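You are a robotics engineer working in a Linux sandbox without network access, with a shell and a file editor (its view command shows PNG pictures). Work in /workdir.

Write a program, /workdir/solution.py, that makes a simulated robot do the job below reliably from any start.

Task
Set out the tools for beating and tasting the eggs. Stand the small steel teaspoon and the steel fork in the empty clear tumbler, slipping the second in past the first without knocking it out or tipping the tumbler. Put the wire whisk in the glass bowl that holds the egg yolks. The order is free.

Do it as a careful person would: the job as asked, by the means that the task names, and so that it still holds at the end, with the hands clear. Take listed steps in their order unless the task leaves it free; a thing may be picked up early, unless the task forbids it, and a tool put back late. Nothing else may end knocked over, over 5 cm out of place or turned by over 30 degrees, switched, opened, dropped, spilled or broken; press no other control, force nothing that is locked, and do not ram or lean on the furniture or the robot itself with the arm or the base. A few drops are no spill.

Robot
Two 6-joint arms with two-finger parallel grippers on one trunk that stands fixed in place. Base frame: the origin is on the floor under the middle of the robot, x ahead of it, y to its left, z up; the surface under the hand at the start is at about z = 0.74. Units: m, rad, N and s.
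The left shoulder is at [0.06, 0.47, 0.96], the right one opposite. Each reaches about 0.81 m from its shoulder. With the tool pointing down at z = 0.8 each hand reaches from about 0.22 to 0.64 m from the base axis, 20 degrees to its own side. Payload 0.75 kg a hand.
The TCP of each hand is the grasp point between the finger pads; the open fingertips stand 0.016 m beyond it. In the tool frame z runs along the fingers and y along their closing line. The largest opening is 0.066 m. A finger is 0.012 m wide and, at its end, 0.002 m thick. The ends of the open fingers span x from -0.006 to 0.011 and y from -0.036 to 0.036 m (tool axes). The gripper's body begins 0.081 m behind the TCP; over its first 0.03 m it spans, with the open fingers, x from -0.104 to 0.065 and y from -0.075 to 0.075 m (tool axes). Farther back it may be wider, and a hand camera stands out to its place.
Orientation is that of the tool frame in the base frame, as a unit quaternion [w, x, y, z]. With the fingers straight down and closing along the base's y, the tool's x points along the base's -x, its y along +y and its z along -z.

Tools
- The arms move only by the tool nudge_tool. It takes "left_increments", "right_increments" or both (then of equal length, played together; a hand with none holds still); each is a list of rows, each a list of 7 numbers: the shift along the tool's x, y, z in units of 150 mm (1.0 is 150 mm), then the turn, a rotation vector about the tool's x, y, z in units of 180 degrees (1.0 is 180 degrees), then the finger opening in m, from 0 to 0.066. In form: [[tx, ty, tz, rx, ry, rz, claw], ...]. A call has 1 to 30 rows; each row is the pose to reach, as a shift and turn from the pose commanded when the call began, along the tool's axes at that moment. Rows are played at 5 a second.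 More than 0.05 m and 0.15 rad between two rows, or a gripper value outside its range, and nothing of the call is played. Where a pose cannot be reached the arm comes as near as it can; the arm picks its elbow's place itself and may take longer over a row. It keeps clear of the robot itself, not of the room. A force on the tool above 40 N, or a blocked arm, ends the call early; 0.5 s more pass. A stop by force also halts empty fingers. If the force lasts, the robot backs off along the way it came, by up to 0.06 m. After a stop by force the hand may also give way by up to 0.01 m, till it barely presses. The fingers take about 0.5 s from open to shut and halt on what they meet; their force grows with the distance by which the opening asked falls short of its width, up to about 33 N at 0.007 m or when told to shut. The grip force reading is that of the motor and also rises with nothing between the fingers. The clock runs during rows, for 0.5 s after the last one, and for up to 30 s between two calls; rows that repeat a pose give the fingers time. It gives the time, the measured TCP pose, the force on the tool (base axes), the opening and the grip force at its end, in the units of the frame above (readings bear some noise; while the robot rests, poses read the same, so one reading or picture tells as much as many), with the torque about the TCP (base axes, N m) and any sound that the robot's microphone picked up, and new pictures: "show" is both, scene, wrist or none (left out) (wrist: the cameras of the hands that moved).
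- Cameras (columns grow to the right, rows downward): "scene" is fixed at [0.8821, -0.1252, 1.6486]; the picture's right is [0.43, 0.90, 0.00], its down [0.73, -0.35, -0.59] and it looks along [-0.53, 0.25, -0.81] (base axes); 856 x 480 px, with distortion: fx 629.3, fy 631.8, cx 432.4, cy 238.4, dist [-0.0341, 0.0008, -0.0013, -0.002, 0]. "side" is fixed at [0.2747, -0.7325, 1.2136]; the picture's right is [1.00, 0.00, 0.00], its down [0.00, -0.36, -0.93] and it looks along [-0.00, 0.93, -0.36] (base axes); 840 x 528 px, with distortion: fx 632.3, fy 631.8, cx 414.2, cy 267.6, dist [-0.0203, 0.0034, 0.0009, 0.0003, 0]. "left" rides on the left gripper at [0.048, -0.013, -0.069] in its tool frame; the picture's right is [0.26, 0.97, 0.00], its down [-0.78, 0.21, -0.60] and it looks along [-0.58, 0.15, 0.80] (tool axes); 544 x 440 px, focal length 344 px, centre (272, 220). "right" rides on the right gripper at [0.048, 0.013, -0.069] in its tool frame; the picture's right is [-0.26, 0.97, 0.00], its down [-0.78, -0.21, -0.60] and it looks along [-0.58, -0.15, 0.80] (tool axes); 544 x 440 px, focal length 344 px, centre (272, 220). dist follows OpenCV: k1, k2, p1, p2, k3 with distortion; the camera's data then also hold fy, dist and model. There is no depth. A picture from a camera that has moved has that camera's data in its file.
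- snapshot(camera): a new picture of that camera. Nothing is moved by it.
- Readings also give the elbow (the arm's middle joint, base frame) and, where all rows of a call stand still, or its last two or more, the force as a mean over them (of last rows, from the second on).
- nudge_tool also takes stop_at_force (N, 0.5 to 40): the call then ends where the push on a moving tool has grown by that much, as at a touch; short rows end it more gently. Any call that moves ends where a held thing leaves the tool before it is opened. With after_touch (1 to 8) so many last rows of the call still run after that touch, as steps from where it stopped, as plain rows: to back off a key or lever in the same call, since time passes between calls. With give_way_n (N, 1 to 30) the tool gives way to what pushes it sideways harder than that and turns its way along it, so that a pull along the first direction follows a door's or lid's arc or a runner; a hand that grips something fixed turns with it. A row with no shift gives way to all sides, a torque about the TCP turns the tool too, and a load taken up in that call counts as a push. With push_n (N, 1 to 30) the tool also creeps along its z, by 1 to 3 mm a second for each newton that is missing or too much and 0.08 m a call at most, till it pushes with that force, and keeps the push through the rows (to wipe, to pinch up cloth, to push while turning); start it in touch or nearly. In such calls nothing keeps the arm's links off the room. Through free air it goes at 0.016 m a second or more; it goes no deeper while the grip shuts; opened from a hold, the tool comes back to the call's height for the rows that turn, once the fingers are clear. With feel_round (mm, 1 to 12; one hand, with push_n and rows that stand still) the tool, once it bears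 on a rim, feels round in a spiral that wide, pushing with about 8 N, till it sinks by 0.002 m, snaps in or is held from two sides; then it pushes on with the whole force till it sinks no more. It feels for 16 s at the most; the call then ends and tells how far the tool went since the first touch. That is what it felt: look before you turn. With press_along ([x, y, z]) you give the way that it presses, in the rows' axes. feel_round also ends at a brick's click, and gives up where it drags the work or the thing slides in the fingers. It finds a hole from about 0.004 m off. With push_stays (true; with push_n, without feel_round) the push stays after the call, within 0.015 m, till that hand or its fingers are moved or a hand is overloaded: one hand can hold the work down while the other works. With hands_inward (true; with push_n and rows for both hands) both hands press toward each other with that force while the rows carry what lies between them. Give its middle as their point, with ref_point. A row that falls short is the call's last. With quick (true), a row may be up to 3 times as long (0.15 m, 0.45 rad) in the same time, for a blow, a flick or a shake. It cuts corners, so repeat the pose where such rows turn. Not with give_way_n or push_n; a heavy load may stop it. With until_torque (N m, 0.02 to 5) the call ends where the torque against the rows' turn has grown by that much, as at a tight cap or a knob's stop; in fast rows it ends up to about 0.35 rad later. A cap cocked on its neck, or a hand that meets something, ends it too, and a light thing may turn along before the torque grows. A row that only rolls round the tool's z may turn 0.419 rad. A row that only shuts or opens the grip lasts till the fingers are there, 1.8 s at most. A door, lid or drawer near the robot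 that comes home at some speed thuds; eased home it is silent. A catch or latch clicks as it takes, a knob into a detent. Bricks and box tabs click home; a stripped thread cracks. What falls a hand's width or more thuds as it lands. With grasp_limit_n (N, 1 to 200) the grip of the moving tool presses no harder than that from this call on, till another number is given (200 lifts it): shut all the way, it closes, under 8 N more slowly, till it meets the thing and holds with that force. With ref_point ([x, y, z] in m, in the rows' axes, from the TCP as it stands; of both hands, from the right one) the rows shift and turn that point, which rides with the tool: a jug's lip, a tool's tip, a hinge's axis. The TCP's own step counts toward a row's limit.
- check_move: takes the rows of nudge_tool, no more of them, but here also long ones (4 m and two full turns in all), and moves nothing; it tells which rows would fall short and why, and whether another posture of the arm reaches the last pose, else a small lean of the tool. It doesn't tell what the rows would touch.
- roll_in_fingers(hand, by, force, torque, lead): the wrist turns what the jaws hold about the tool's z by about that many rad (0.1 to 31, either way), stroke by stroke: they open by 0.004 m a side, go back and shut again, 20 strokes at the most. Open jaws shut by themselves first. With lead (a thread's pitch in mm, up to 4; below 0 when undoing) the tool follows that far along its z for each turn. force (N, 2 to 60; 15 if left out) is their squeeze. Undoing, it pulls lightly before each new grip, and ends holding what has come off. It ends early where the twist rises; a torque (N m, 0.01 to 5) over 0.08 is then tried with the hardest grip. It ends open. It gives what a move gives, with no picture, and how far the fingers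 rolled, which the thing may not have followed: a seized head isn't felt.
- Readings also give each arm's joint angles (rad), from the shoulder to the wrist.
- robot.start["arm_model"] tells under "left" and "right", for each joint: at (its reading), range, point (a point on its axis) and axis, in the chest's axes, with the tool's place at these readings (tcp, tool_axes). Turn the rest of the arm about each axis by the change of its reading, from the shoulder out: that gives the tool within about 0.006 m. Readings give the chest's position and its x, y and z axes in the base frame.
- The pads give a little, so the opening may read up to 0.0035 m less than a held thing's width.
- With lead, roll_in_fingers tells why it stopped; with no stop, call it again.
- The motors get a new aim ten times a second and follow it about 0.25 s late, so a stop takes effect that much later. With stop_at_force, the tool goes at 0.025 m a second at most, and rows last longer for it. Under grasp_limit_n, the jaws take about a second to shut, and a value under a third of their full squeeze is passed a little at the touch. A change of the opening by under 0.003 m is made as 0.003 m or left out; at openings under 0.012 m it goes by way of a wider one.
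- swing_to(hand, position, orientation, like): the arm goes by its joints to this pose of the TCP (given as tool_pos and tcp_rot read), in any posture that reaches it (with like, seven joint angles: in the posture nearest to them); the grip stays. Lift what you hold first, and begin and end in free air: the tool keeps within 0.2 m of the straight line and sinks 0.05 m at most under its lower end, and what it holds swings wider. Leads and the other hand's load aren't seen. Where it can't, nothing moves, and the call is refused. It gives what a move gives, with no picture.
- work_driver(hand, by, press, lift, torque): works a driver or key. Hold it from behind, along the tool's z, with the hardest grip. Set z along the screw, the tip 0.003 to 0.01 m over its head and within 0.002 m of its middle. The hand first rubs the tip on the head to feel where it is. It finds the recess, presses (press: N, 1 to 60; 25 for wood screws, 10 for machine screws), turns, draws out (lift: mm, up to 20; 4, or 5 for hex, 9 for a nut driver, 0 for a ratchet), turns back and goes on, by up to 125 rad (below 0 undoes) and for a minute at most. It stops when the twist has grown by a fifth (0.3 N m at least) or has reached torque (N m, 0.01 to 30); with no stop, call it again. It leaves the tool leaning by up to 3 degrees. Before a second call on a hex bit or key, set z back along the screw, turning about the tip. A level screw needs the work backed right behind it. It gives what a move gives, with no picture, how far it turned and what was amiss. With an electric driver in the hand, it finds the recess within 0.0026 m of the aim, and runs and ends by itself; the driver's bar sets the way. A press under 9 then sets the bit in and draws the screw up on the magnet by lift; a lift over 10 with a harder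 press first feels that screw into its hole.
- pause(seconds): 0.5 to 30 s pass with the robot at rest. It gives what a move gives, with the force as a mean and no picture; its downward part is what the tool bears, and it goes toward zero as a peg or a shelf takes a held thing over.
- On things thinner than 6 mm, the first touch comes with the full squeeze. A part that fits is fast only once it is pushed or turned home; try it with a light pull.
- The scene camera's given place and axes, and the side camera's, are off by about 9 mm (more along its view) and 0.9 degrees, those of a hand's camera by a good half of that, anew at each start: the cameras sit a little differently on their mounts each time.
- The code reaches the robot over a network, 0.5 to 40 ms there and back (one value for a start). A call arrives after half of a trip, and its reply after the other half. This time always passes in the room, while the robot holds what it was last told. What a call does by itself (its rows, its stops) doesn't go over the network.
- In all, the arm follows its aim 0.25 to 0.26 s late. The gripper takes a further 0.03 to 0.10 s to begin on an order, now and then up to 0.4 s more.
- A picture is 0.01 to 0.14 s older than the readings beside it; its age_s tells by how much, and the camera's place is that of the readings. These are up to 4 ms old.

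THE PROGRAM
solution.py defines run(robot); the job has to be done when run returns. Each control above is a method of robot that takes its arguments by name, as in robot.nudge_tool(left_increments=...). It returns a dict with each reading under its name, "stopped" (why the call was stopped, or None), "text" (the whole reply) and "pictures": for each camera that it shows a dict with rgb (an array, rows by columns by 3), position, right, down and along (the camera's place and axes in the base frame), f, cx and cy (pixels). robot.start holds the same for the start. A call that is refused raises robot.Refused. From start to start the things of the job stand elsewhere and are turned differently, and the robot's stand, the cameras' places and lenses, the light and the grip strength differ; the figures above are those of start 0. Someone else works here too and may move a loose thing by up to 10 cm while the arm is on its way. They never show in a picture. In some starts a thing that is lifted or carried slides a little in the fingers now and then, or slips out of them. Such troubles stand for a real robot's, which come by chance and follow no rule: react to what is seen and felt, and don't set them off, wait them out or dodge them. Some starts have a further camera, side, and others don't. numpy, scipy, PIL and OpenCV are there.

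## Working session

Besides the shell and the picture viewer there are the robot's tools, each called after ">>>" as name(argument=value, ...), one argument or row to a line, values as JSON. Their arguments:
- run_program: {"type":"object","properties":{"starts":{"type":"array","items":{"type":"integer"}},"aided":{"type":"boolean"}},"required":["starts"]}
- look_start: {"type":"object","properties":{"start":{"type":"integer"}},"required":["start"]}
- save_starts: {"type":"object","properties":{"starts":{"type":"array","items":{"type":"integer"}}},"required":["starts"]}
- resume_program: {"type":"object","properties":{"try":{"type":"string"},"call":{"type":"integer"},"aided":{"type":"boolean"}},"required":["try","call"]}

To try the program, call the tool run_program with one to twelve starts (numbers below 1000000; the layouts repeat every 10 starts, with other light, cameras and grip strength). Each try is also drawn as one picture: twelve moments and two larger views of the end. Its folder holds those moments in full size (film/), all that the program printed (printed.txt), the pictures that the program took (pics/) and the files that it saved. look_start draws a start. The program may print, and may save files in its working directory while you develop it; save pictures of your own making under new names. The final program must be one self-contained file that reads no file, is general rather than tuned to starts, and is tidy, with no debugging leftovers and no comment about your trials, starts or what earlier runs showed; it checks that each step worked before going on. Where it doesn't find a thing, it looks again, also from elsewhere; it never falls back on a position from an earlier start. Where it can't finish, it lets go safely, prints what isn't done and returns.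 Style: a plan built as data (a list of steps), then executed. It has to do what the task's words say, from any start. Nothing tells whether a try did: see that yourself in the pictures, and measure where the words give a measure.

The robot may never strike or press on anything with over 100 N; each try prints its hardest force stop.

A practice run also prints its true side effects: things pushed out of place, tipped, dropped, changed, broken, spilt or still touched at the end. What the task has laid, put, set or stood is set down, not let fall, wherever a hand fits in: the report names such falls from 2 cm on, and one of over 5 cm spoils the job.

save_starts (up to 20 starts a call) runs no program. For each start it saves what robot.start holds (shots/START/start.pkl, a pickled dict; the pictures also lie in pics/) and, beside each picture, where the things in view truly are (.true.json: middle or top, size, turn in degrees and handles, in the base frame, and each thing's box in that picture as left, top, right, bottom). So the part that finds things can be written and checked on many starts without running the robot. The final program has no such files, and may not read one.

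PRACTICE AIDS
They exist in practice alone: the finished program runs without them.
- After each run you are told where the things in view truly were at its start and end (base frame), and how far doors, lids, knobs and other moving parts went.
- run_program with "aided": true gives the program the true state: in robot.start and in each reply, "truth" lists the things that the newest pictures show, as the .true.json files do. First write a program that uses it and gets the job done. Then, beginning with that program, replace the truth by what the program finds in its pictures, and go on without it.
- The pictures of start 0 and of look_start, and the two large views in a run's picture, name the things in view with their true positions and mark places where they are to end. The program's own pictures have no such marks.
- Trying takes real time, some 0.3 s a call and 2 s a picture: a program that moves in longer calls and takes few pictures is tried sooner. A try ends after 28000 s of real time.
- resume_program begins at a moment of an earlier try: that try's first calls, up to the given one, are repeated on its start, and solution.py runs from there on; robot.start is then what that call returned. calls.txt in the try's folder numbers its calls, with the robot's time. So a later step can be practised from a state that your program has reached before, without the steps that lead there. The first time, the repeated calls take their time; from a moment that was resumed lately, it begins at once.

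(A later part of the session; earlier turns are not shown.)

```bash
cd /workdir && cat src/40_plan.py
```

```text
# ---------------------------------------------------------------- choosing how to do it

LEAN = rad(17)
WHISK_SLOPE = rad(25)
DROOP = rad(15)
CELL = 0.005
# Heights over the grasp at which the hand looks, and how far back it stays to see the whole handle.
APPROACH = [(0.11, 0.05), (0.05, 0.03), (0.014, 0.0)]


@dataclass
class Grip:
    """Where and how an arm takes a lying utensil: distance from its tip and the fingers' angles."""
    arm: Arm
    thing: Utensil
    along: float
    pitch: float
    roll: float = 0.0
    skew: float = 0.0

    @property
    def opening(self):
        return self.thing.gauge + 0.025

    @property
    def sink(self):
        """How far a rolled hand comes down as its lower finger shuts along the table."""
        return (self.opening - self.thing.gauge) / 2 * abs(np.sin(self.roll))

    def tool(self):
        """The tool's pose in the utensil's frame, with the open fingers on the table."""
        R = fingers_down(self.skew, self.pitch, self.roll)
        rise = 0.0055 * abs(np.sin(self.pitch)) + self.opening / 2 * abs(np.sin(self.roll))
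        return Pose(np.array([self.thing.length / 2 - self.along, 0, rise]) - R[:, 2] * FINGERTIP, R)

    def shut(self):
        """Shutting the fingers turns the utensil in line with them."""
        return replace(self, skew=0.0)

    def above(self, pose, height, back):
        return self.arm.raised(pose @ (self.tool() + [-back, -2 * back * np.tan(self.roll), 0]), height)

    def held_at(self, pose):
        """The grip that the hand, as it stands, has on the utensil at that pose."""
        tool = pose.inverse() @ self.arm.pose
        fingers = tool.R[:, 2]
        return replace(self.shut(), along=self.thing.length / 2 - tool.p[0] - fingers[0] * FINGERTIP,
                       pitch=np.arctan2(fingers[0], -fingers[2]))

    def holds(self):
        """Whether the fingers have the handle, be it by its edges or by its faces."""
        return 0.6 * self.thing.outline[-1, 3] < self.arm.opening < self.thing.gauge + 0.008


@dataclass
class Entry:
    """A way into a vessel: the utensil's poses over the mouth and at rest, counted from the rim's middle."""
    mouth: Pose
    rest: Pose

    def at(self, depth):
        """The way leads straight down at first, and ahead only near the floor."""
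        return self.mouth + (self.rest.p - self.mouth.p) * np.power(depth, [6, 6, 1])


def entries(thing, vessel, foot):
    """All ways in. The whisk reaches to the far wall, lest its heavy handle tip it out over the rim.

    Cutlery goes in head first, leaning away from the hand, on the side of an earlier piece's foot.
    """
    for azimuth in rad(np.arange(-180.0, 180, 10)):
        ahead, aside = heading(azimuth), heading(azimuth + np.pi / 2)
        if vessel is TUMBLER:
            R = turn(2, azimuth + np.pi) @ turn(1, np.pi / 2 - LEAN)
            shift = aside * 0.006 * (aside @ foot) - ahead * 0.003 - R @ thing.point(0.02)
            yield Entry(Pose(shift + UP * 0.042, R), Pose(shift + UP * (0.028 - vessel.height), R))
        else:
            R = turn(2, azimuth) @ turn(1, WHISK_SLOPE)
            head = Pose(-R @ thing.point(0.045), R)
            yield Entry(head + (ahead * 0.023 + UP * 0.06), head + (ahead * 0.048 + UP * (0.046 - vessel.height)))


def ball_gap(centres, radii, others, other_radii):
    return (np.linalg.norm(centres[..., None, :] - others, axis=-1) - other_radii).min(-1) - radii


def body_of(thing, pose):
    return pose.place(thing.spine[:SECTIONS:2]), np.maximum(thing.wide, thing.thick)[:SECTIONS:2]


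class Table:
    """A map of what stands where, and the choices that follow from it.

    The fixed camera is off by much the same for all that it has `mapped`; that `offset` is
    learnt whenever a hand sees one of these things from close by.
    """

    def __init__(self, arms):
        self.arms = arms
        self.poses, self.placed, self.mapped = {}, {}, set()
        self.offset, self.whim = np.zeros(3), 0.0
        self.corner = self.bare = None

    def note(self, thing, pose):
        """Keep where a utensil lies, or a vessel stands with all that it holds."""
        pose = pose + UP * (TABLE + thing.height - pose.p[2])
        for content in self.inside(thing):
            self.poses[content] += pose.p - self.poses[thing].p
        self.poses[thing] = pose
        self.placed.pop(thing, None)

    def agrees(self, thing, pose, within=0.05):
        return thing in self.poses and self.poses[thing].near(pose, within)

    def align(self, thing, pose):
        """Note what a hand sees from close by. If the map holds, it shifts along as a whole."""
        if thing in self.mapped and self.agrees(thing, pose, 0.06):
            shift = (pose.p - self.poses[thing].p) * [1, 1, 0]
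            self.offset, self.corner = self.offset + shift, self.corner + shift[:2]
            self.poses = {other: known + shift for other, known in self.poses.items()}
        self.note(thing, pose)

    def inside(self, vessel):
        """What has been brought to the vessel, the latest first."""
        return [thing for thing, place in self.placed.items() if place is vessel][::-1]

    def choose(self, merits):
        """The number of the best option. After a failure, chance has a say, so as not to repeat it."""
        merits = np.asarray(merits)
        return (merits + self.whim * RANDOM.random(len(merits)) * (merits > 0.3)).argmax()

    def note_bare_parts(self, view):
        """Map the bare table top. Paper of much the same colour is told by its lack of grain."""
        uv = view.project(table_grid(WORKTOP, CELL))
        bare = view.sample(view.bare, uv) > 0.5
        grain = blur(view.sample(blur(np.minimum(dark_lines(view, 0.0013), 0.12) ** 2, 2), uv), 2.5)
        paper = cv2.dilate(np.uint8(bare & (grain < 0.12 * np.median(grain[bare]))), disc(4))
        bare = cv2.morphologyEx(np.pad(cv2.medianBlur(np.uint8(bare > paper), 5), 9), cv2.MORPH_CLOSE, disc(7))
        self.corner, self.bare = WORKTOP[0] - 9 * CELL, cv2.distanceTransform(bare, cv2.DIST_L2, 3) * CELL

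    def room(self, points):
        """How far these places lie inside the bare part of the table."""
        cell = np.clip(np.round((points[..., :2] - self.corner) / CELL), 0, np.array(self.bare.shape) - 1).astype(int)
        return self.bare[cell[..., 0], cell[..., 1]]

    def gap(self, centres, radii, without=()):
        """The least distance from these balls to the robot's stand, the vessels and the utensils.

        A piece in the tumbler may lean any way once another has gone in past it; it gets twice the room.
        """
        def to_block(beside, top):
            return np.hypot(np.maximum(beside, 0), np.maximum(centres[..., 2] - top, 0)) - radii

        gaps = [to_block(centres[..., 0] - 0.18, 0.85)]
        for thing, pose in self.poses.items():
            if thing in VESSELS:
                gaps.append(to_block(apart(centres, pose.p) - thing.radius, pose.p[2]))
            elif thing not in without:
                gaps.append(ball_gap(centres, radii, *body_of(thing, pose)))
        for thing in [thing for thing in self.inside(TUMBLER) if thing not in without][1:]:
            beside = apart(centres, self.poses[TUMBLER].p) - 0.4 * thing.length
            gaps.append(to_block(beside, TABLE + thing.length) / 2)
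        return np.min(gaps, 0).min(-1)

    def merit(self, arm, tool, opening, without=()):
        """1 for a pose of the tool that is easy and well clear of everything, 0 or less for a bad one."""
        centres, radii = arm.balls(tool, opening)
        body_height = (centres[..., 2] - radii - TABLE)[..., 2 * len(FINGER_BALLS):].min(-1)
        return np.minimum(arm.ease(tool), (np.minimum(self.gap(centres, radii, without), body_height) - 0.004) / 0.02)

    def grip_merit(self, grip, pose):
        stages = [(grip.above(pose, *APPROACH[0]), OPEN), (grip.above(pose, *APPROACH[1]), grip.opening),
                  (pose @ grip.tool(), grip.opening)]
        merit = np.min([self.merit(grip.arm, *stage, without=[grip.thing]) for stage in stages], 0)
        return merit - 0.3 * abs(grip.pitch - 0.2) - 0.5 * abs(grip.roll) - 0.8 * abs(grip.skew)

    def foot_in(self, vessel, but):
        """The level direction to the foot of another utensil in the vessel; zero if there is none."""
        feet = [heading(bearing(self.poses[thing].R[:, 0])) for thing in self.inside(vessel) if thing is not but]
        return feet[0] if feet else np.zeros(3)

    def entry_merit(self, grip, vessel, entry):
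        """How well the hand fits along this way in. A second piece best goes in crosswise to the first."""
        arm, merits = grip.arm, []
        tools = [(entry.at(depth) + self.poses[vessel].p) @ grip.shut().tool() for depth in (0, 0.5, 1)]
        for tool in tools + [backed_off(arm, tools[-1], vessel)]:
            merits.append(np.minimum(arm.ease(tool), 2 * self.merit(arm, tool, grip.opening, [grip.thing])))
        ahead = heading(bearing(entry.rest.R[..., 0])) * (-1 if vessel is TUMBLER else 1)
        return np.min(merits, 0) - 1.5 * (ahead @ self.foot_in(vessel, grip.thing)) ** 2 + 0.1 * (ahead[..., 0] - 1)

    def best_entry(self, grip, vessel):
        """The best way in, after its merit. A first piece should leave a crosswise way for the second."""
        foot = self.foot_in(vessel, grip.thing)
        ways = list(entries(grip.thing, vessel, foot))
        stacked = Entry(stack([way.mouth for way in ways]), stack([way.rest for way in ways]))
        merits = self.entry_merit(grip, vessel, stacked)
        if vessel is TUMBLER and not foot.any():
            second = np.max([self.entry_merit(Grip(arm, FORK, FORK.holds[0], rad(12)), vessel, stacked)
                             for arm in self.arms], 0)
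            crosswise = np.maximum(np.roll(second, len(ways) // 4), np.roll(second, -len(ways) // 4))
            merits += 0.5 * (np.maximum(crosswise, 0) - 1)
        best = self.choose(merits)
        return merits[best], ways[best]

    def placing_grips(self, thing, vessel):
        """Grips by the end of the handle, each with the merit of its best way into the vessel."""
        for arm, pitch in product(self.arms, rad([2, 12, 22, 32])):
            grip = Grip(arm, thing, thing.holds[0], pitch)
            merit, _ = self.best_entry(grip, vessel)
            if merit > -0.3:
                yield from ((merit, replace(grip, skew=skew)) for skew in rad([0, -10, 10]))

    def direct(self, thing, vessel, pose):
        """The best grip for taking the utensil from that pose straight to its vessel, after its merit."""
        options = [(self.grip_merit(grip, pose), entering, grip)
                   for entering, grip in self.placing_grips(thing, vessel)]
        if not options:
            raise Trouble(f"no arm finds a way into the {vessel.name}")
        *merits, grip = options[self.choose([min(merits) + 0.3 * sum(merits) for *merits, _ in options])]
        return min(merits), grip

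    def stopover(self, thing, vessel, grips):
        """The best free spot to move the utensil to with one of these grips: merit, grip, pose."""
        spots = table_grid(WORKTOP, 0.025).reshape(-1, 3)
        spots = spots[self.room(spots) > 0.03]
        rows = np.concatenate([np.c_[spots, np.full(len(spots), yaw)] for yaw in rad(np.arange(0, 360, 15))])
        centres, radii = body_of(thing, lying(rows))
        free = np.minimum((self.room(centres) - radii).min(-1), self.gap(centres, radii, [thing]))
        rows, free = rows[free > 0.012], free[free > 0.012]
        if len(rows) == 0:
            raise Trouble(f"there is no free spot for the {thing.name}")
        onward = np.full(len(rows), -1.0)
        for merit, grip in self.placing_grips(thing, vessel):
            if grip.skew == 0:
                onward = np.maximum(onward, np.minimum(self.grip_merit(grip, lying(rows)), merit))
        onward = np.minimum(onward, free / 0.04)
        keep = np.argsort(-onward)[:600]
        rows, onward, here = rows[keep], onward[keep], self.poses[thing]
        effort = 0.5 * apart(rows, here.p) + 0.04 * here.angle_to(lying(rows))
        options = []
        for taking, grip in grips:
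            merit = np.minimum(np.minimum(self.grip_merit(grip.shut(), lying(rows)) + 0.2, taking + 0.2), onward)
            best = self.choose(merit - effort)
            options.append((merit[best] - effort[best] + 0.3 * taking, merit[best], grip, lying(rows[best])))
        return options[self.choose([option[0] for option in options])][1:]

    def carrying_grips(self, thing):
        """The best grips for just moving the utensil, with their merits."""
        holds = thing.holds[1:]
        grips = [Grip(arm, thing, *how) for arm in self.arms for how in product(
            holds, rad([-25, -12, 0, 12, 25, 40]), rad([0, -12, 12, -22, 22]), rad([0, -12, 12]))]
        rated = [(self.grip_merit(grip, self.poses[thing]) - 0.04 * holds.index(grip.along), grip) for grip in grips]
        return sorted(rated, key=lambda pair: -pair[0])[:20]

    def vantage(self, arm, target):
        """A pose of the open hand that has the target lengthwise between the fingers in its picture, with its merit."""
        end, swerve, pitch = (a.ravel() for a in np.meshgrid(
            [0, np.pi], rad(np.arange(-75, 76, 15)), rad([-20, -10, 0, 10, 20, 30])))
        R = fingers_down(bearing(target.R[:, 0]) + end + swerve, pitch)
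        tools = Pose(target.p + (R @ unit(CAMERA)) * 0.3, R)
        merits = np.minimum(arm.ease(tools), self.gap(*arm.balls(tools, OPEN)) / 0.07)
        merits = np.where(merits > 0.3, 1 + merits - 0.3 * abs(swerve) - 0.3 * abs(pitch), -1)
        best = self.choose(merits - 0.05 * tools.angle_to(arm.aim))
        return merits[best], Pose(tools.p[best], R[best])

    def route(self, arm, goal, load=None):
        """Rows that lead the arm up, across and down to the goal, as low as is safe."""
        other = next(a for a in self.arms if a is not arm)
        without, best = [load.thing] if load else [], (-np.inf, None)
        for level in np.arange(min(arm.aim.p[2], goal.p[2]), 1.25, 0.03):
            stops = [arm.aim] + [arm.raised(pose, max(0, level - pose.p[2])) for pose in (arm.aim, goal)] + [goal]
            legs = [joint_rows(arm, a, b) for a, b in zip(stops, stops[1:])]
            tools = arm.pose_of(legs[1]) + -TRAIL * UP
            centres, radii = arm.balls(tools, arm.claw)
            gap = ball_gap(centres, radii, *other.balls(other.pose, OPEN)).min() - 0.02
            for grip in (load, replace(load, pitch=load.pitch + DROOP)) if load else ():
                carried, sizes = body_of(grip.thing, tools @ grip.tool().inverse())
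                centres, radii = np.concatenate([centres, carried], -2), np.r_[radii, sizes]
            gap = min(gap, self.gap(centres, radii, without).min(), (centres[..., 2] - radii).min() - TABLE - 0.005)
            merit = min(gap / 0.025, 2 + 2 * min(arm.ease(stops[1]), arm.ease(stops[2])))
            if merit > best[0]:
                best = merit, np.concatenate([leg[1:] for leg in legs])
            if merit >= 1:
                break
        if best[0] < 0:
            raise Trouble(f"the {arm.name} arm finds no free way")
        return [arm.pose_of(joints) for joints in best[1]]


def backed_off(arm, tool, vessel):
    """Where the opened hand leaves the handle free and has the whole vessel in its picture."""
    back, rise = (0.06, 0.03) if vessel is TUMBLER else (0.04, 0.1)
    return arm.raised(tool + tool.R[..., 2] * -back, rise)


def joint_rows(arm, start, goal):
    """Joint angles from start to goal, near enough to each other to be played as rows."""
    first, last = arm.joints(start), arm.joints(goal)
    fine = arm.pose_of(np.linspace(first, last, 21))
    steps = Pose(fine.p[1:], fine.R[1:]), Pose(fine.p[:-1], fine.R[:-1])
    most = max(np.linalg.norm(steps[0].p - steps[1].p, axis=1).max() / 0.035, steps[0].angle_to(steps[1]).max() / 0.13)
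    return np.linspace(first, last, int(np.ceil(20 * most - 1e-3)) + 1)
```

```bash
cd /workdir && cut -c1-150 runs/028_start102/calls.txt | sed -n 1,12p; ls runs/028_start102/pics | grep png | tr '\n' ' '
```

```text
1 0.9 s swing_to
2 1.6 s swing_to
3 6.1 s nudge_tool
4 12.1 s nudge_tool
5 12.1 s snapshot
6 20.3 s nudge_tool
7 21.0 s nudge_tool
8 25.9 s nudge_tool
9 26.7 s nudge_tool
10 30.2 s nudge_tool
11 30.9 s nudge_tool
12 42.7 s nudge_tool
000_left.png 000_right.png 000_scene.png 000_side.png 007_scene.png 010_left.png 013_left.png 015_left.png 022_right.png 028_right.png 033_right.png 043_right.png 068_right.png 071_right.png 078_right.png 082_right.png 093_right.png 098_right.png 100_right.png 101_scene.png 122_scene.png 127_right.png 131_scene.png 136_right.png 139_right.png 145_right.png 148_right.png 159_right.png 164_right.png 166_right.png 167_scene.png 168_right.png 171_right.png 180_right.png 184_scene.png 187_right.png 190_right.png 195_right.png 199_right.png 210_right.png 215_right.png 218_right.png 221_right.png 224_right.png 233_right.png 235_scene.png 237_left.png 239_left.png 243_right.png 245_right.png 247_right.png 250_right.png 253_left.png 260_left.png 264_left.png 274_left.png 281_scene.png 284_right.png 287_right.png 290_right.png 292_right.png 294_right.png 299_left.png 301_scene.png 303_left.png 309_left.png 313_left.png 324_left.png 330_scene.png 332_left.png 338_left.png 342_left.png 355_left.png 361_scene.png 363_right.png 368_right.png 372_right.png 381_right.png 403_left.png 405_left.png 412_left.png 416_left.png 426_left.png 430_left.png 432_left.png 433_scene.png 435_left.png 438_left.png 439_scene.png 447_left.png 449_scene.png 451_left.png 453_scene.png 456_right.png 458_right.png 460_right.png 462_right.png 464_right.png 466_right.png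 469_right.png 471_right.png 474_left.png 476_left.png 478_left.png 480_left.png 482_left.png 485_left.png 487_scene.png 489_left.png 491_left.png 493_left.png 495_left.png 497_left.png 500_right.png 503_right.png 506_right.png 508_right.png 511_left.png 513_left.png 515_left.png 517_left.png 519_left.png 526_left.png 530_left.png 539_left.png 545_scene.png 547_left.png 549_left.png 551_left.png 553_left.png 556_right.png 558_right.png 560_right.png 563_right.png 567_left.png 569_left.png 571_left.png 573_left.png 578_left.png 582_left.png 592_left.png 599_scene.png 602_right.png 604_right.png 606_right.png 608_right.png 610_right.png 612_right.png 614_right.png 616_right.png 618_right.png 622_left.png 624_left.png 626_left.png 628_left.png 633_left.png 637_left.png 648_left.png 654_scene.png 657_right.png 659_right.png 661_right.png 663_right.png 665_right.png 667_right.png 669_right.png 671_right.png 673_right.png 675_right.png 679_left.png 681_left.png 683_left.png 685_left.png 687_left.png 693_left.png 697_left.png 707_left.png 713_scene.png 715_left.png 717_left.png 719_left.png 721_left.png 724_right.png 727_right.png 729_right.png 731_right.png 734_left.png 736_left.png 739_left.png 741_left.png 743_left.png 749_left.png 752_left.png 761_left.png 
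```

```bash
cd /workdir && cat > dev/mont.py <<'E'
import sys, cv2, numpy as np
run=sys.argv[1]; names=sys.argv[3:]; cols=int(sys.argv[2])
ims=[]
for n in names:
    im=cv2.imread(f'runs/{run}/pics/{n}.png')
    if 'scene' in n: im=cv2.resize(im[130:370,340:637],(544,440),interpolation=cv2.INTER_CUBIC)
    im=cv2.resize(im,(408,330),interpolation=cv2.INTER_AREA)
    cv2.putText(im,n,(5,18),0,0.6,(0,255,255),2); ims.append(im)
while len(ims)%cols: ims.append(np.zeros_like(ims[0]))
cv2.imwrite('pics/m1.png',np.vstack([np.hstack(ims[i:i+cols]) for i in range(0,len(ims),cols)]))
E
rm -f pics/m1.png; python3 dev/mont.py 028_start102 4 184_scene 235_scene 237_left 239_left 243_right 253_left 260_left 264_left 274_left 281_scene 284_right 290_right 299_left 301_scene 303_left 309_left
```

```text
(no output)
```

View /workdir/pics/m1.png

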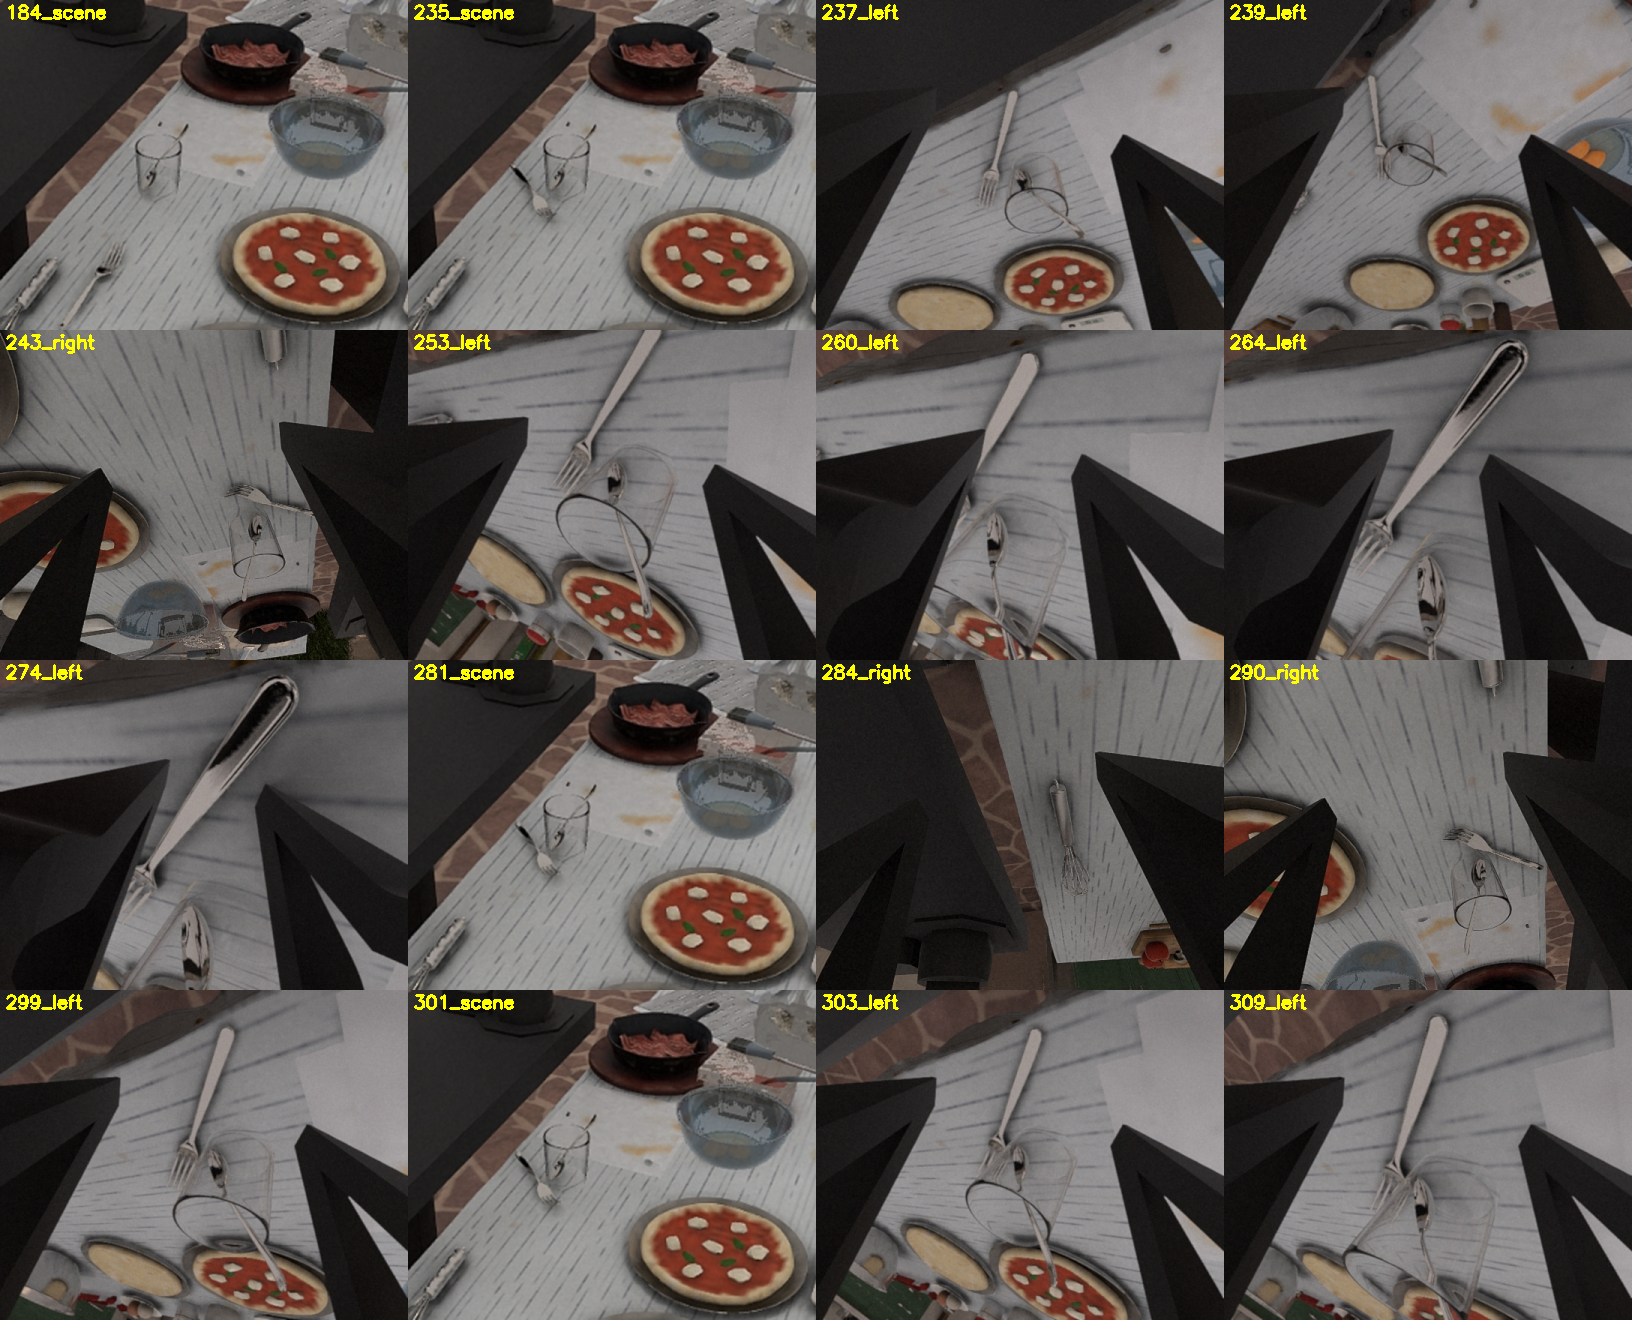

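```bash
cd /workdir && rm -f pics/m1.png; python3 dev/mont.py 028_start102 4 187_right 190_right 195_right 199_right 210_right 215_right 218_right 221_right 224_right 233_right 235_scene 243_right; sed -n 190,265p runs/028_start102/calls.txt | tr '\n' ';'
```

```text
190 310.2 s nudge_tool;191 311.7 s nudge_tool;192 312.4 s nudge_tool;193 314.0 s nudge_tool;194 314.9 s nudge_tool;195 316.1 s nudge_tool;196 317.0 s nudge_tool;197 318.7 s nudge_tool;198 320.6 s nudge_tool;199 322.4 s nudge_tool;200 323.1 s nudge_tool;201 330.3 s nudge_tool;202 330.4 s snapshot;203 337.5 s nudge_tool;204 338.2 s nudge_tool;205 341.8 s nudge_tool;206 342.5 s nudge_tool;207 348.5 s nudge_tool;208 353.2 s nudge_tool;209 353.9 s nudge_tool;210 358.5 s nudge_tool;211 359.2 s nudge_tool;212 363.4 s nudge_tool;213 364.1 s nudge_tool;214 369.5 s nudge_tool;215 370.2 s nudge_tool;216 378.9 s nudge_tool;217 383.8 s nudge_tool;218 384.5 s nudge_tool;219 387.1 s nudge_tool;220 388.1 s nudge_tool;221 389.0 s nudge_tool;222 389.9 s nudge_tool;223 390.8 s nudge_tool;224 391.5 s nudge_tool;225 392.5 s nudge_tool;226 393.4 s nudge_tool;227 394.4 s nudge_tool;228 395.1 s nudge_tool;229 395.9 s nudge_tool;230 396.6 s nudge_tool;231 397.3 s nudge_tool;232 398.0 s nudge_tool;233 398.8 s nudge_tool;234 399.5 s nudge_tool;235 400.2 s nudge_tool;236 400.9 s nudge_tool;237 401.6 s nudge_tool;238 402.3 s nudge_tool;239 403.1 s nudge_tool;240 404.4 s nudge_tool;241 405.7 s nudge_tool;242 407.4 s nudge_tool;243 413.5 s nudge_tool;244 413.5 s snapshot;245 422.4 s nudge_tool;246 423.5 s nudge_tool;247 424.2 s nudge_tool;248 430.2 s nudge_tool;249 432.5 s nudge_tool;250 433.2 s nudge_tool;251 436.9 s nudge_tool;252 437.6 s nudge_tool;253 441.9 s nudge_tool;254 442.6 s nudge_tool;255 447.4 s nudge_tool;256 448.1 s nudge_tool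;257 457.4 s nudge_tool;258 459.1 s nudge_tool;259 464.4 s nudge_tool;260 465.1 s nudge_tool;261 471.7 s nudge_tool;262 471.7 s snapshot;263 481.0 s nudge_tool;264 481.7 s nudge_tool;265 483.9 s nudge_tool;
```

View /workdir/pics/m1.png

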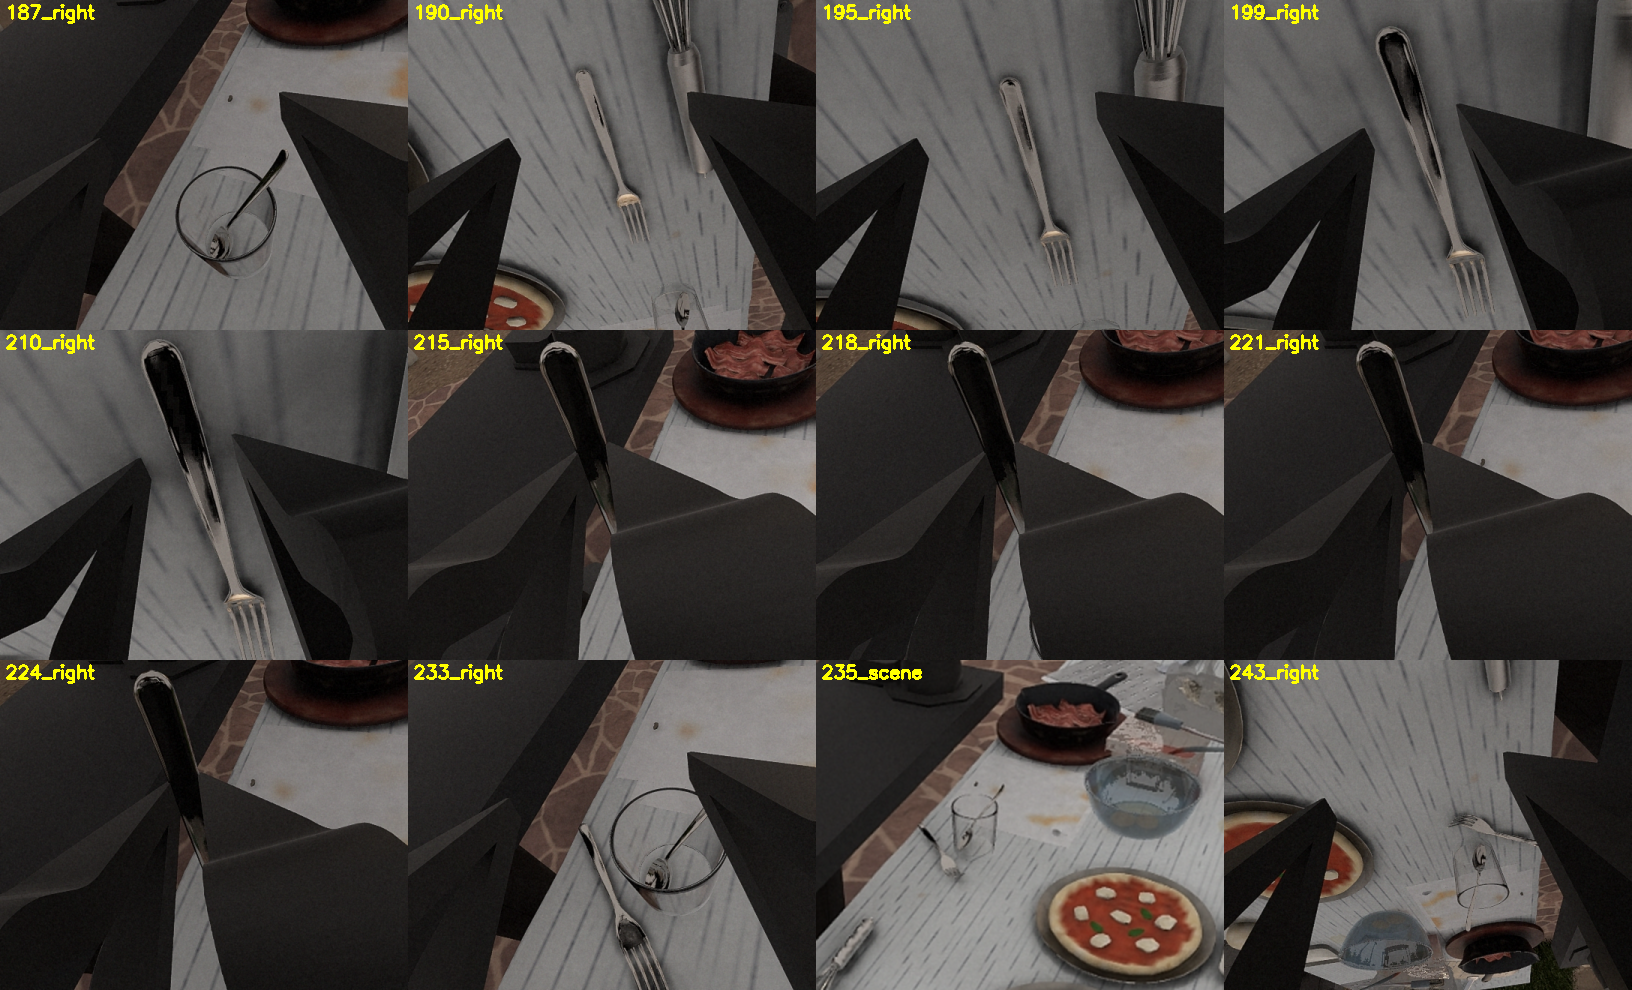

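```bash
cd /workdir && cat src/30_arm.py
```

```text
# ---------------------------------------------------------------- one arm

OPEN = 0.066
FINGERTIP = 0.016
CAMERA = np.array([0.048, 0.0, -0.069])
# The hand rests so far under what it is told, and on its way it may trail so much lower yet.
SAG, TRAIL = 0.009, 0.025
# The hand as balls in the tool frame: x, y, z, radius. A finger's y counts from its pad.
FINGER_BALLS = np.array([[0, 2, 11, 5], [0, 5, -3, 9], [0, 9, -20, 14], [14, 13, -45, 16],
                         [-14, 13, -45, 16], [0, 12, -65, 20]]) / 1000
BODY_BALLS = np.array([[0, y, -94, 22] for y in (-57, -20, 20, 57)] + [
    [48, 0, -80, 20], [-78, 0, -115, 34], [-40, 0, -125, 25], [0, 0, -130, 38], [0, 0, -170, 40]]) / 1000


class Trouble(Exception):
    """A step did not work; the message tells how."""


def fingers_down(yaw, pitch=0.0, roll=0.0):
    """Tool axes with the camera looking toward yaw and the fingers pitched toward it."""
    return turn(2, yaw) @ turn(0, roll) @ turn(1, np.pi - np.asarray(pitch))


class Arm:
    def __init__(self, robot, name):
        self.robot, self.name = robot, name
        model = robot.start["arm_model"][name]
        _, shoulder, _, elbow, _, wrist, _ = np.array(model["point"])
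        self.shoulder = shoulder + robot.start["chest position"]
        self.side = np.sign(self.shoulder[1])
        self.upper, self.fore, self.hand = np.linalg.norm(
            [elbow - shoulder, wrist - elbow, model["tcp"] - wrist], axis=1)
        self.read(robot.start)
        self.aim, self.claw, self.adrift = self.pose, OPEN, True
        self.mount, self.contrast = np.zeros(3), 0.6
        self.calibrate(robot.start["pictures"][name])

    def read(self, reply):
        quaternion = np.roll(reply[f"{self.name}_tcp_rot"], -1)
        self.pose = Pose(np.array(reply[f"{self.name}_tool_pos"]), Rotation.from_quat(quaternion).as_matrix())
        self.opening = reply[f"{self.name}_grip_width"]
        self.angles = reply[f"{self.name}_joint angles"]
        self.push = reply[f"{self.name}_ft_force"][2]

    def wrist(self, pose):
        return pose.p - pose.R[..., 2] * self.hand

    def joints(self, pose):
        """Swing, lift, bend, twist, nod and roll that give the tool this pose."""
        reach = self.wrist(pose) - self.shoulder
        cosine = ((reach ** 2).sum(-1) - self.upper ** 2 - self.fore ** 2) / (2 * self.upper * self.fore)
        swing, bend = bearing(reach), np.arccos(np.clip(cosine, -1, 1))
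        lift = (np.arctan2(apart(reach, 0 * UP), reach[..., 2])
                - np.arctan2(self.fore * np.sin(bend), self.upper + self.fore * np.cos(bend)))
        M = (turn(2, swing) @ turn(1, lift + bend)).swapaxes(-1, -2) @ pose.R
        return np.stack([swing, lift, bend, bearing(M[..., 2]), np.arccos(np.clip(M[..., 2, 2], -1, 1)),
                         np.arctan2(M[..., 2, 1], -M[..., 2, 0])], -1)

    def elbow(self, joints):
        return self.shoulder + (turn(2, joints[..., 0]) @ turn(1, joints[..., 1]))[..., 2] * self.upper

    def pose_of(self, joints):
        swing, lift, bend, twist, nod, roll = np.moveaxis(joints, -1, 0)
        forearm = turn(2, swing) @ turn(1, lift + bend)
        R = forearm @ turn(2, twist) @ turn(1, nod) @ turn(2, roll)
        return Pose(self.elbow(joints) + forearm[..., 2] * self.fore + R[..., 2] * self.hand, R)

    def ease(self, pose):
        """1 where the arm holds the pose with room to spare, 0 or less where it should not go."""
        span = np.linalg.norm(self.wrist(pose) - self.shoulder, axis=-1)
        _, lift, _, twist, nod, roll = np.moveaxis(self.joints(pose), -1, 0)
        return np.minimum(1, np.min([
            (self.upper + self.fore - 0.019 - span) / 0.035, (span - 0.22) / 0.05, (1.36 - lift) / 0.1,
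            (nod - 0.15) / 0.25, (2.17 - nod) / 0.12, (3.03 - abs(twist)) / 0.25, (3.03 - abs(roll)) / 0.2], 0))

    def raised(self, pose, rise):
        """The pose so much higher, drawn in toward the shoulder where the arm would stretch more."""
        reach = self.wrist(pose) - self.shoulder
        span = np.maximum(np.linalg.norm(reach, axis=-1), 0.555)
        level = apart(reach, 0 * UP)
        most = np.sqrt(np.maximum(span ** 2 - (reach[..., 2] + rise) ** 2, 0.01))
        return pose + (UP * rise - heading(bearing(reach)) * np.maximum(level - most, 0)[..., None])

    def balls(self, pose, opening):
        """Centres and radii of balls that cover fingers, hand and forearm."""
        finger = FINGER_BALLS + [0, opening / 2, 0, 0]
        hand = np.concatenate([finger, finger * [1, -1, 1, 1], BODY_BALLS])
        wrist, elbow = self.wrist(pose), self.elbow(self.joints(pose))
        forearm = np.stack([wrist + (elbow - wrist) * part for part in (0, 0.25, 0.5, 0.75)], -2)
        return np.concatenate([pose.place(hand[:, :3]), forearm], -2), np.r_[hand[:, 3], [0.045] * 4]

    def play(self, poses):
        """Run through poses that lie one row apart."""
        while poses:
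            back = self.aim.inverse()
            part = list(takewhile(lambda pose: pose.angle_to(self.aim) < 2.8, poses[:30]))
            rows = [np.r_[step.p / 0.15, Rotation.from_matrix(step.R).as_rotvec() / np.pi, self.claw].tolist()
                    for step in (back @ pose for pose in part)]
            reply = self.robot.nudge_tool(**{f"{self.name}_increments": rows})
            self.read(reply)
            if reply["stopped"] or "out of reach" in reply["text"]:
                self.aim, self.adrift = self.pose, True
                raise Trouble(f"the {self.name} arm was stopped: {reply['stopped'] or 'out of reach'}")
            self.aim, poses = part[-1], poses[len(part):]

    def fix_aim(self):
        """Give the arm its pose outright, since a call that ends early leaves its aim unknown."""
        with suppress(self.robot.Refused):
            here = self.pose
            self.read(self.robot.swing_to(
                hand=self.name, position=(here.p + UP * SAG).tolist(), like=self.angles,
                orientation=np.roll(Rotation.from_matrix(here.R).as_quat(), 1).tolist()))
            self.aim, self.adrift = here, False

    def line(self, goal, step=0.025):
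        rows = 1 + int(max(np.linalg.norm(goal.p - self.aim.p) / step, self.aim.angle_to(goal) / 0.12))
        self.play(self.aim.steps_to(goal, rows))

    def steer(self, goal, step=0.012):
        """Go straight to the goal, allowing for how far the soft joints now trail their aim."""
        self.line(Pose(goal.p + self.aim.p - self.pose.p, goal.R @ self.pose.R.T @ self.aim.R), step)

    def lift(self, rise):
        self.line(self.raised(self.aim, rise), 0.015)

    def set_fingers(self, claw, sink=0.0):
        if sink:
            self.line(self.aim + UP * -sink)
        self.claw = claw
        self.play([self.aim] * 3)

    def lag(self):
        """How far the hand stands over its aim; it grows when something holds the hand up."""
        return self.pose.p[2] - self.aim.p[2]

    def come_down(self, goal):
        """Steer down to the goal in short moves, and go back up if something holds the hand up."""
        for pose in self.pose.steps_to(goal, 1 + int(abs(self.pose.p[2] - goal.p[2]) / 0.016)):
            self.steer(pose)
            if self.lag() > 0.016:
                self.lift(0.1)
                raise Trouble(f"something is in the way of the {self.name} hand")

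    def stop_pressing(self):
        self.line(self.aim + UP * (self.lag() - 0.004))

    def touch_down(self, expected, leeway):
        """Sink in small steps till the hand stops following, which should be near that height."""
        free_lag, free_push = 0.009, max(self.push, 7)
        while self.pose.p[2] > expected - 0.02:
            before = self.pose.p[2]
            self.line(self.aim + UP * -0.0025)
            if before - self.pose.p[2] > 0.0015:
                free_lag, free_push = max(self.lag(), 0.004), max(self.push, 5)
            elif self.lag() > free_lag + 0.004 or self.push > free_push + 5:
                self.stop_pressing()
                break
        if not -0.02 < self.pose.p[2] - expected < leeway:
            raise Trouble(f"the {self.name} hand did not meet the table where it should")

    def look(self):
        reply = self.robot.nudge_tool(show="wrist", **{f"{self.name}_increments": [[0.0] * 6 + [self.claw]]})
        self.read(reply)
        self.calibrate(reply["pictures"][self.name])
        return View(reply["pictures"][self.name], self.pose.R @ self.mount, self.pose, self.opening)

    def calibrate(self, picture):
        """Keep the camera's place as told by the clearest picture of the open fingers so far."""
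        if self.contrast < 0.9 and self.opening > OPEN - 0.005:
            shift, contrast = View(picture, tool=self.pose, opening=self.opening).mount_error()
            if contrast > self.contrast:
                self.mount, self.contrast = shift, contrast
```

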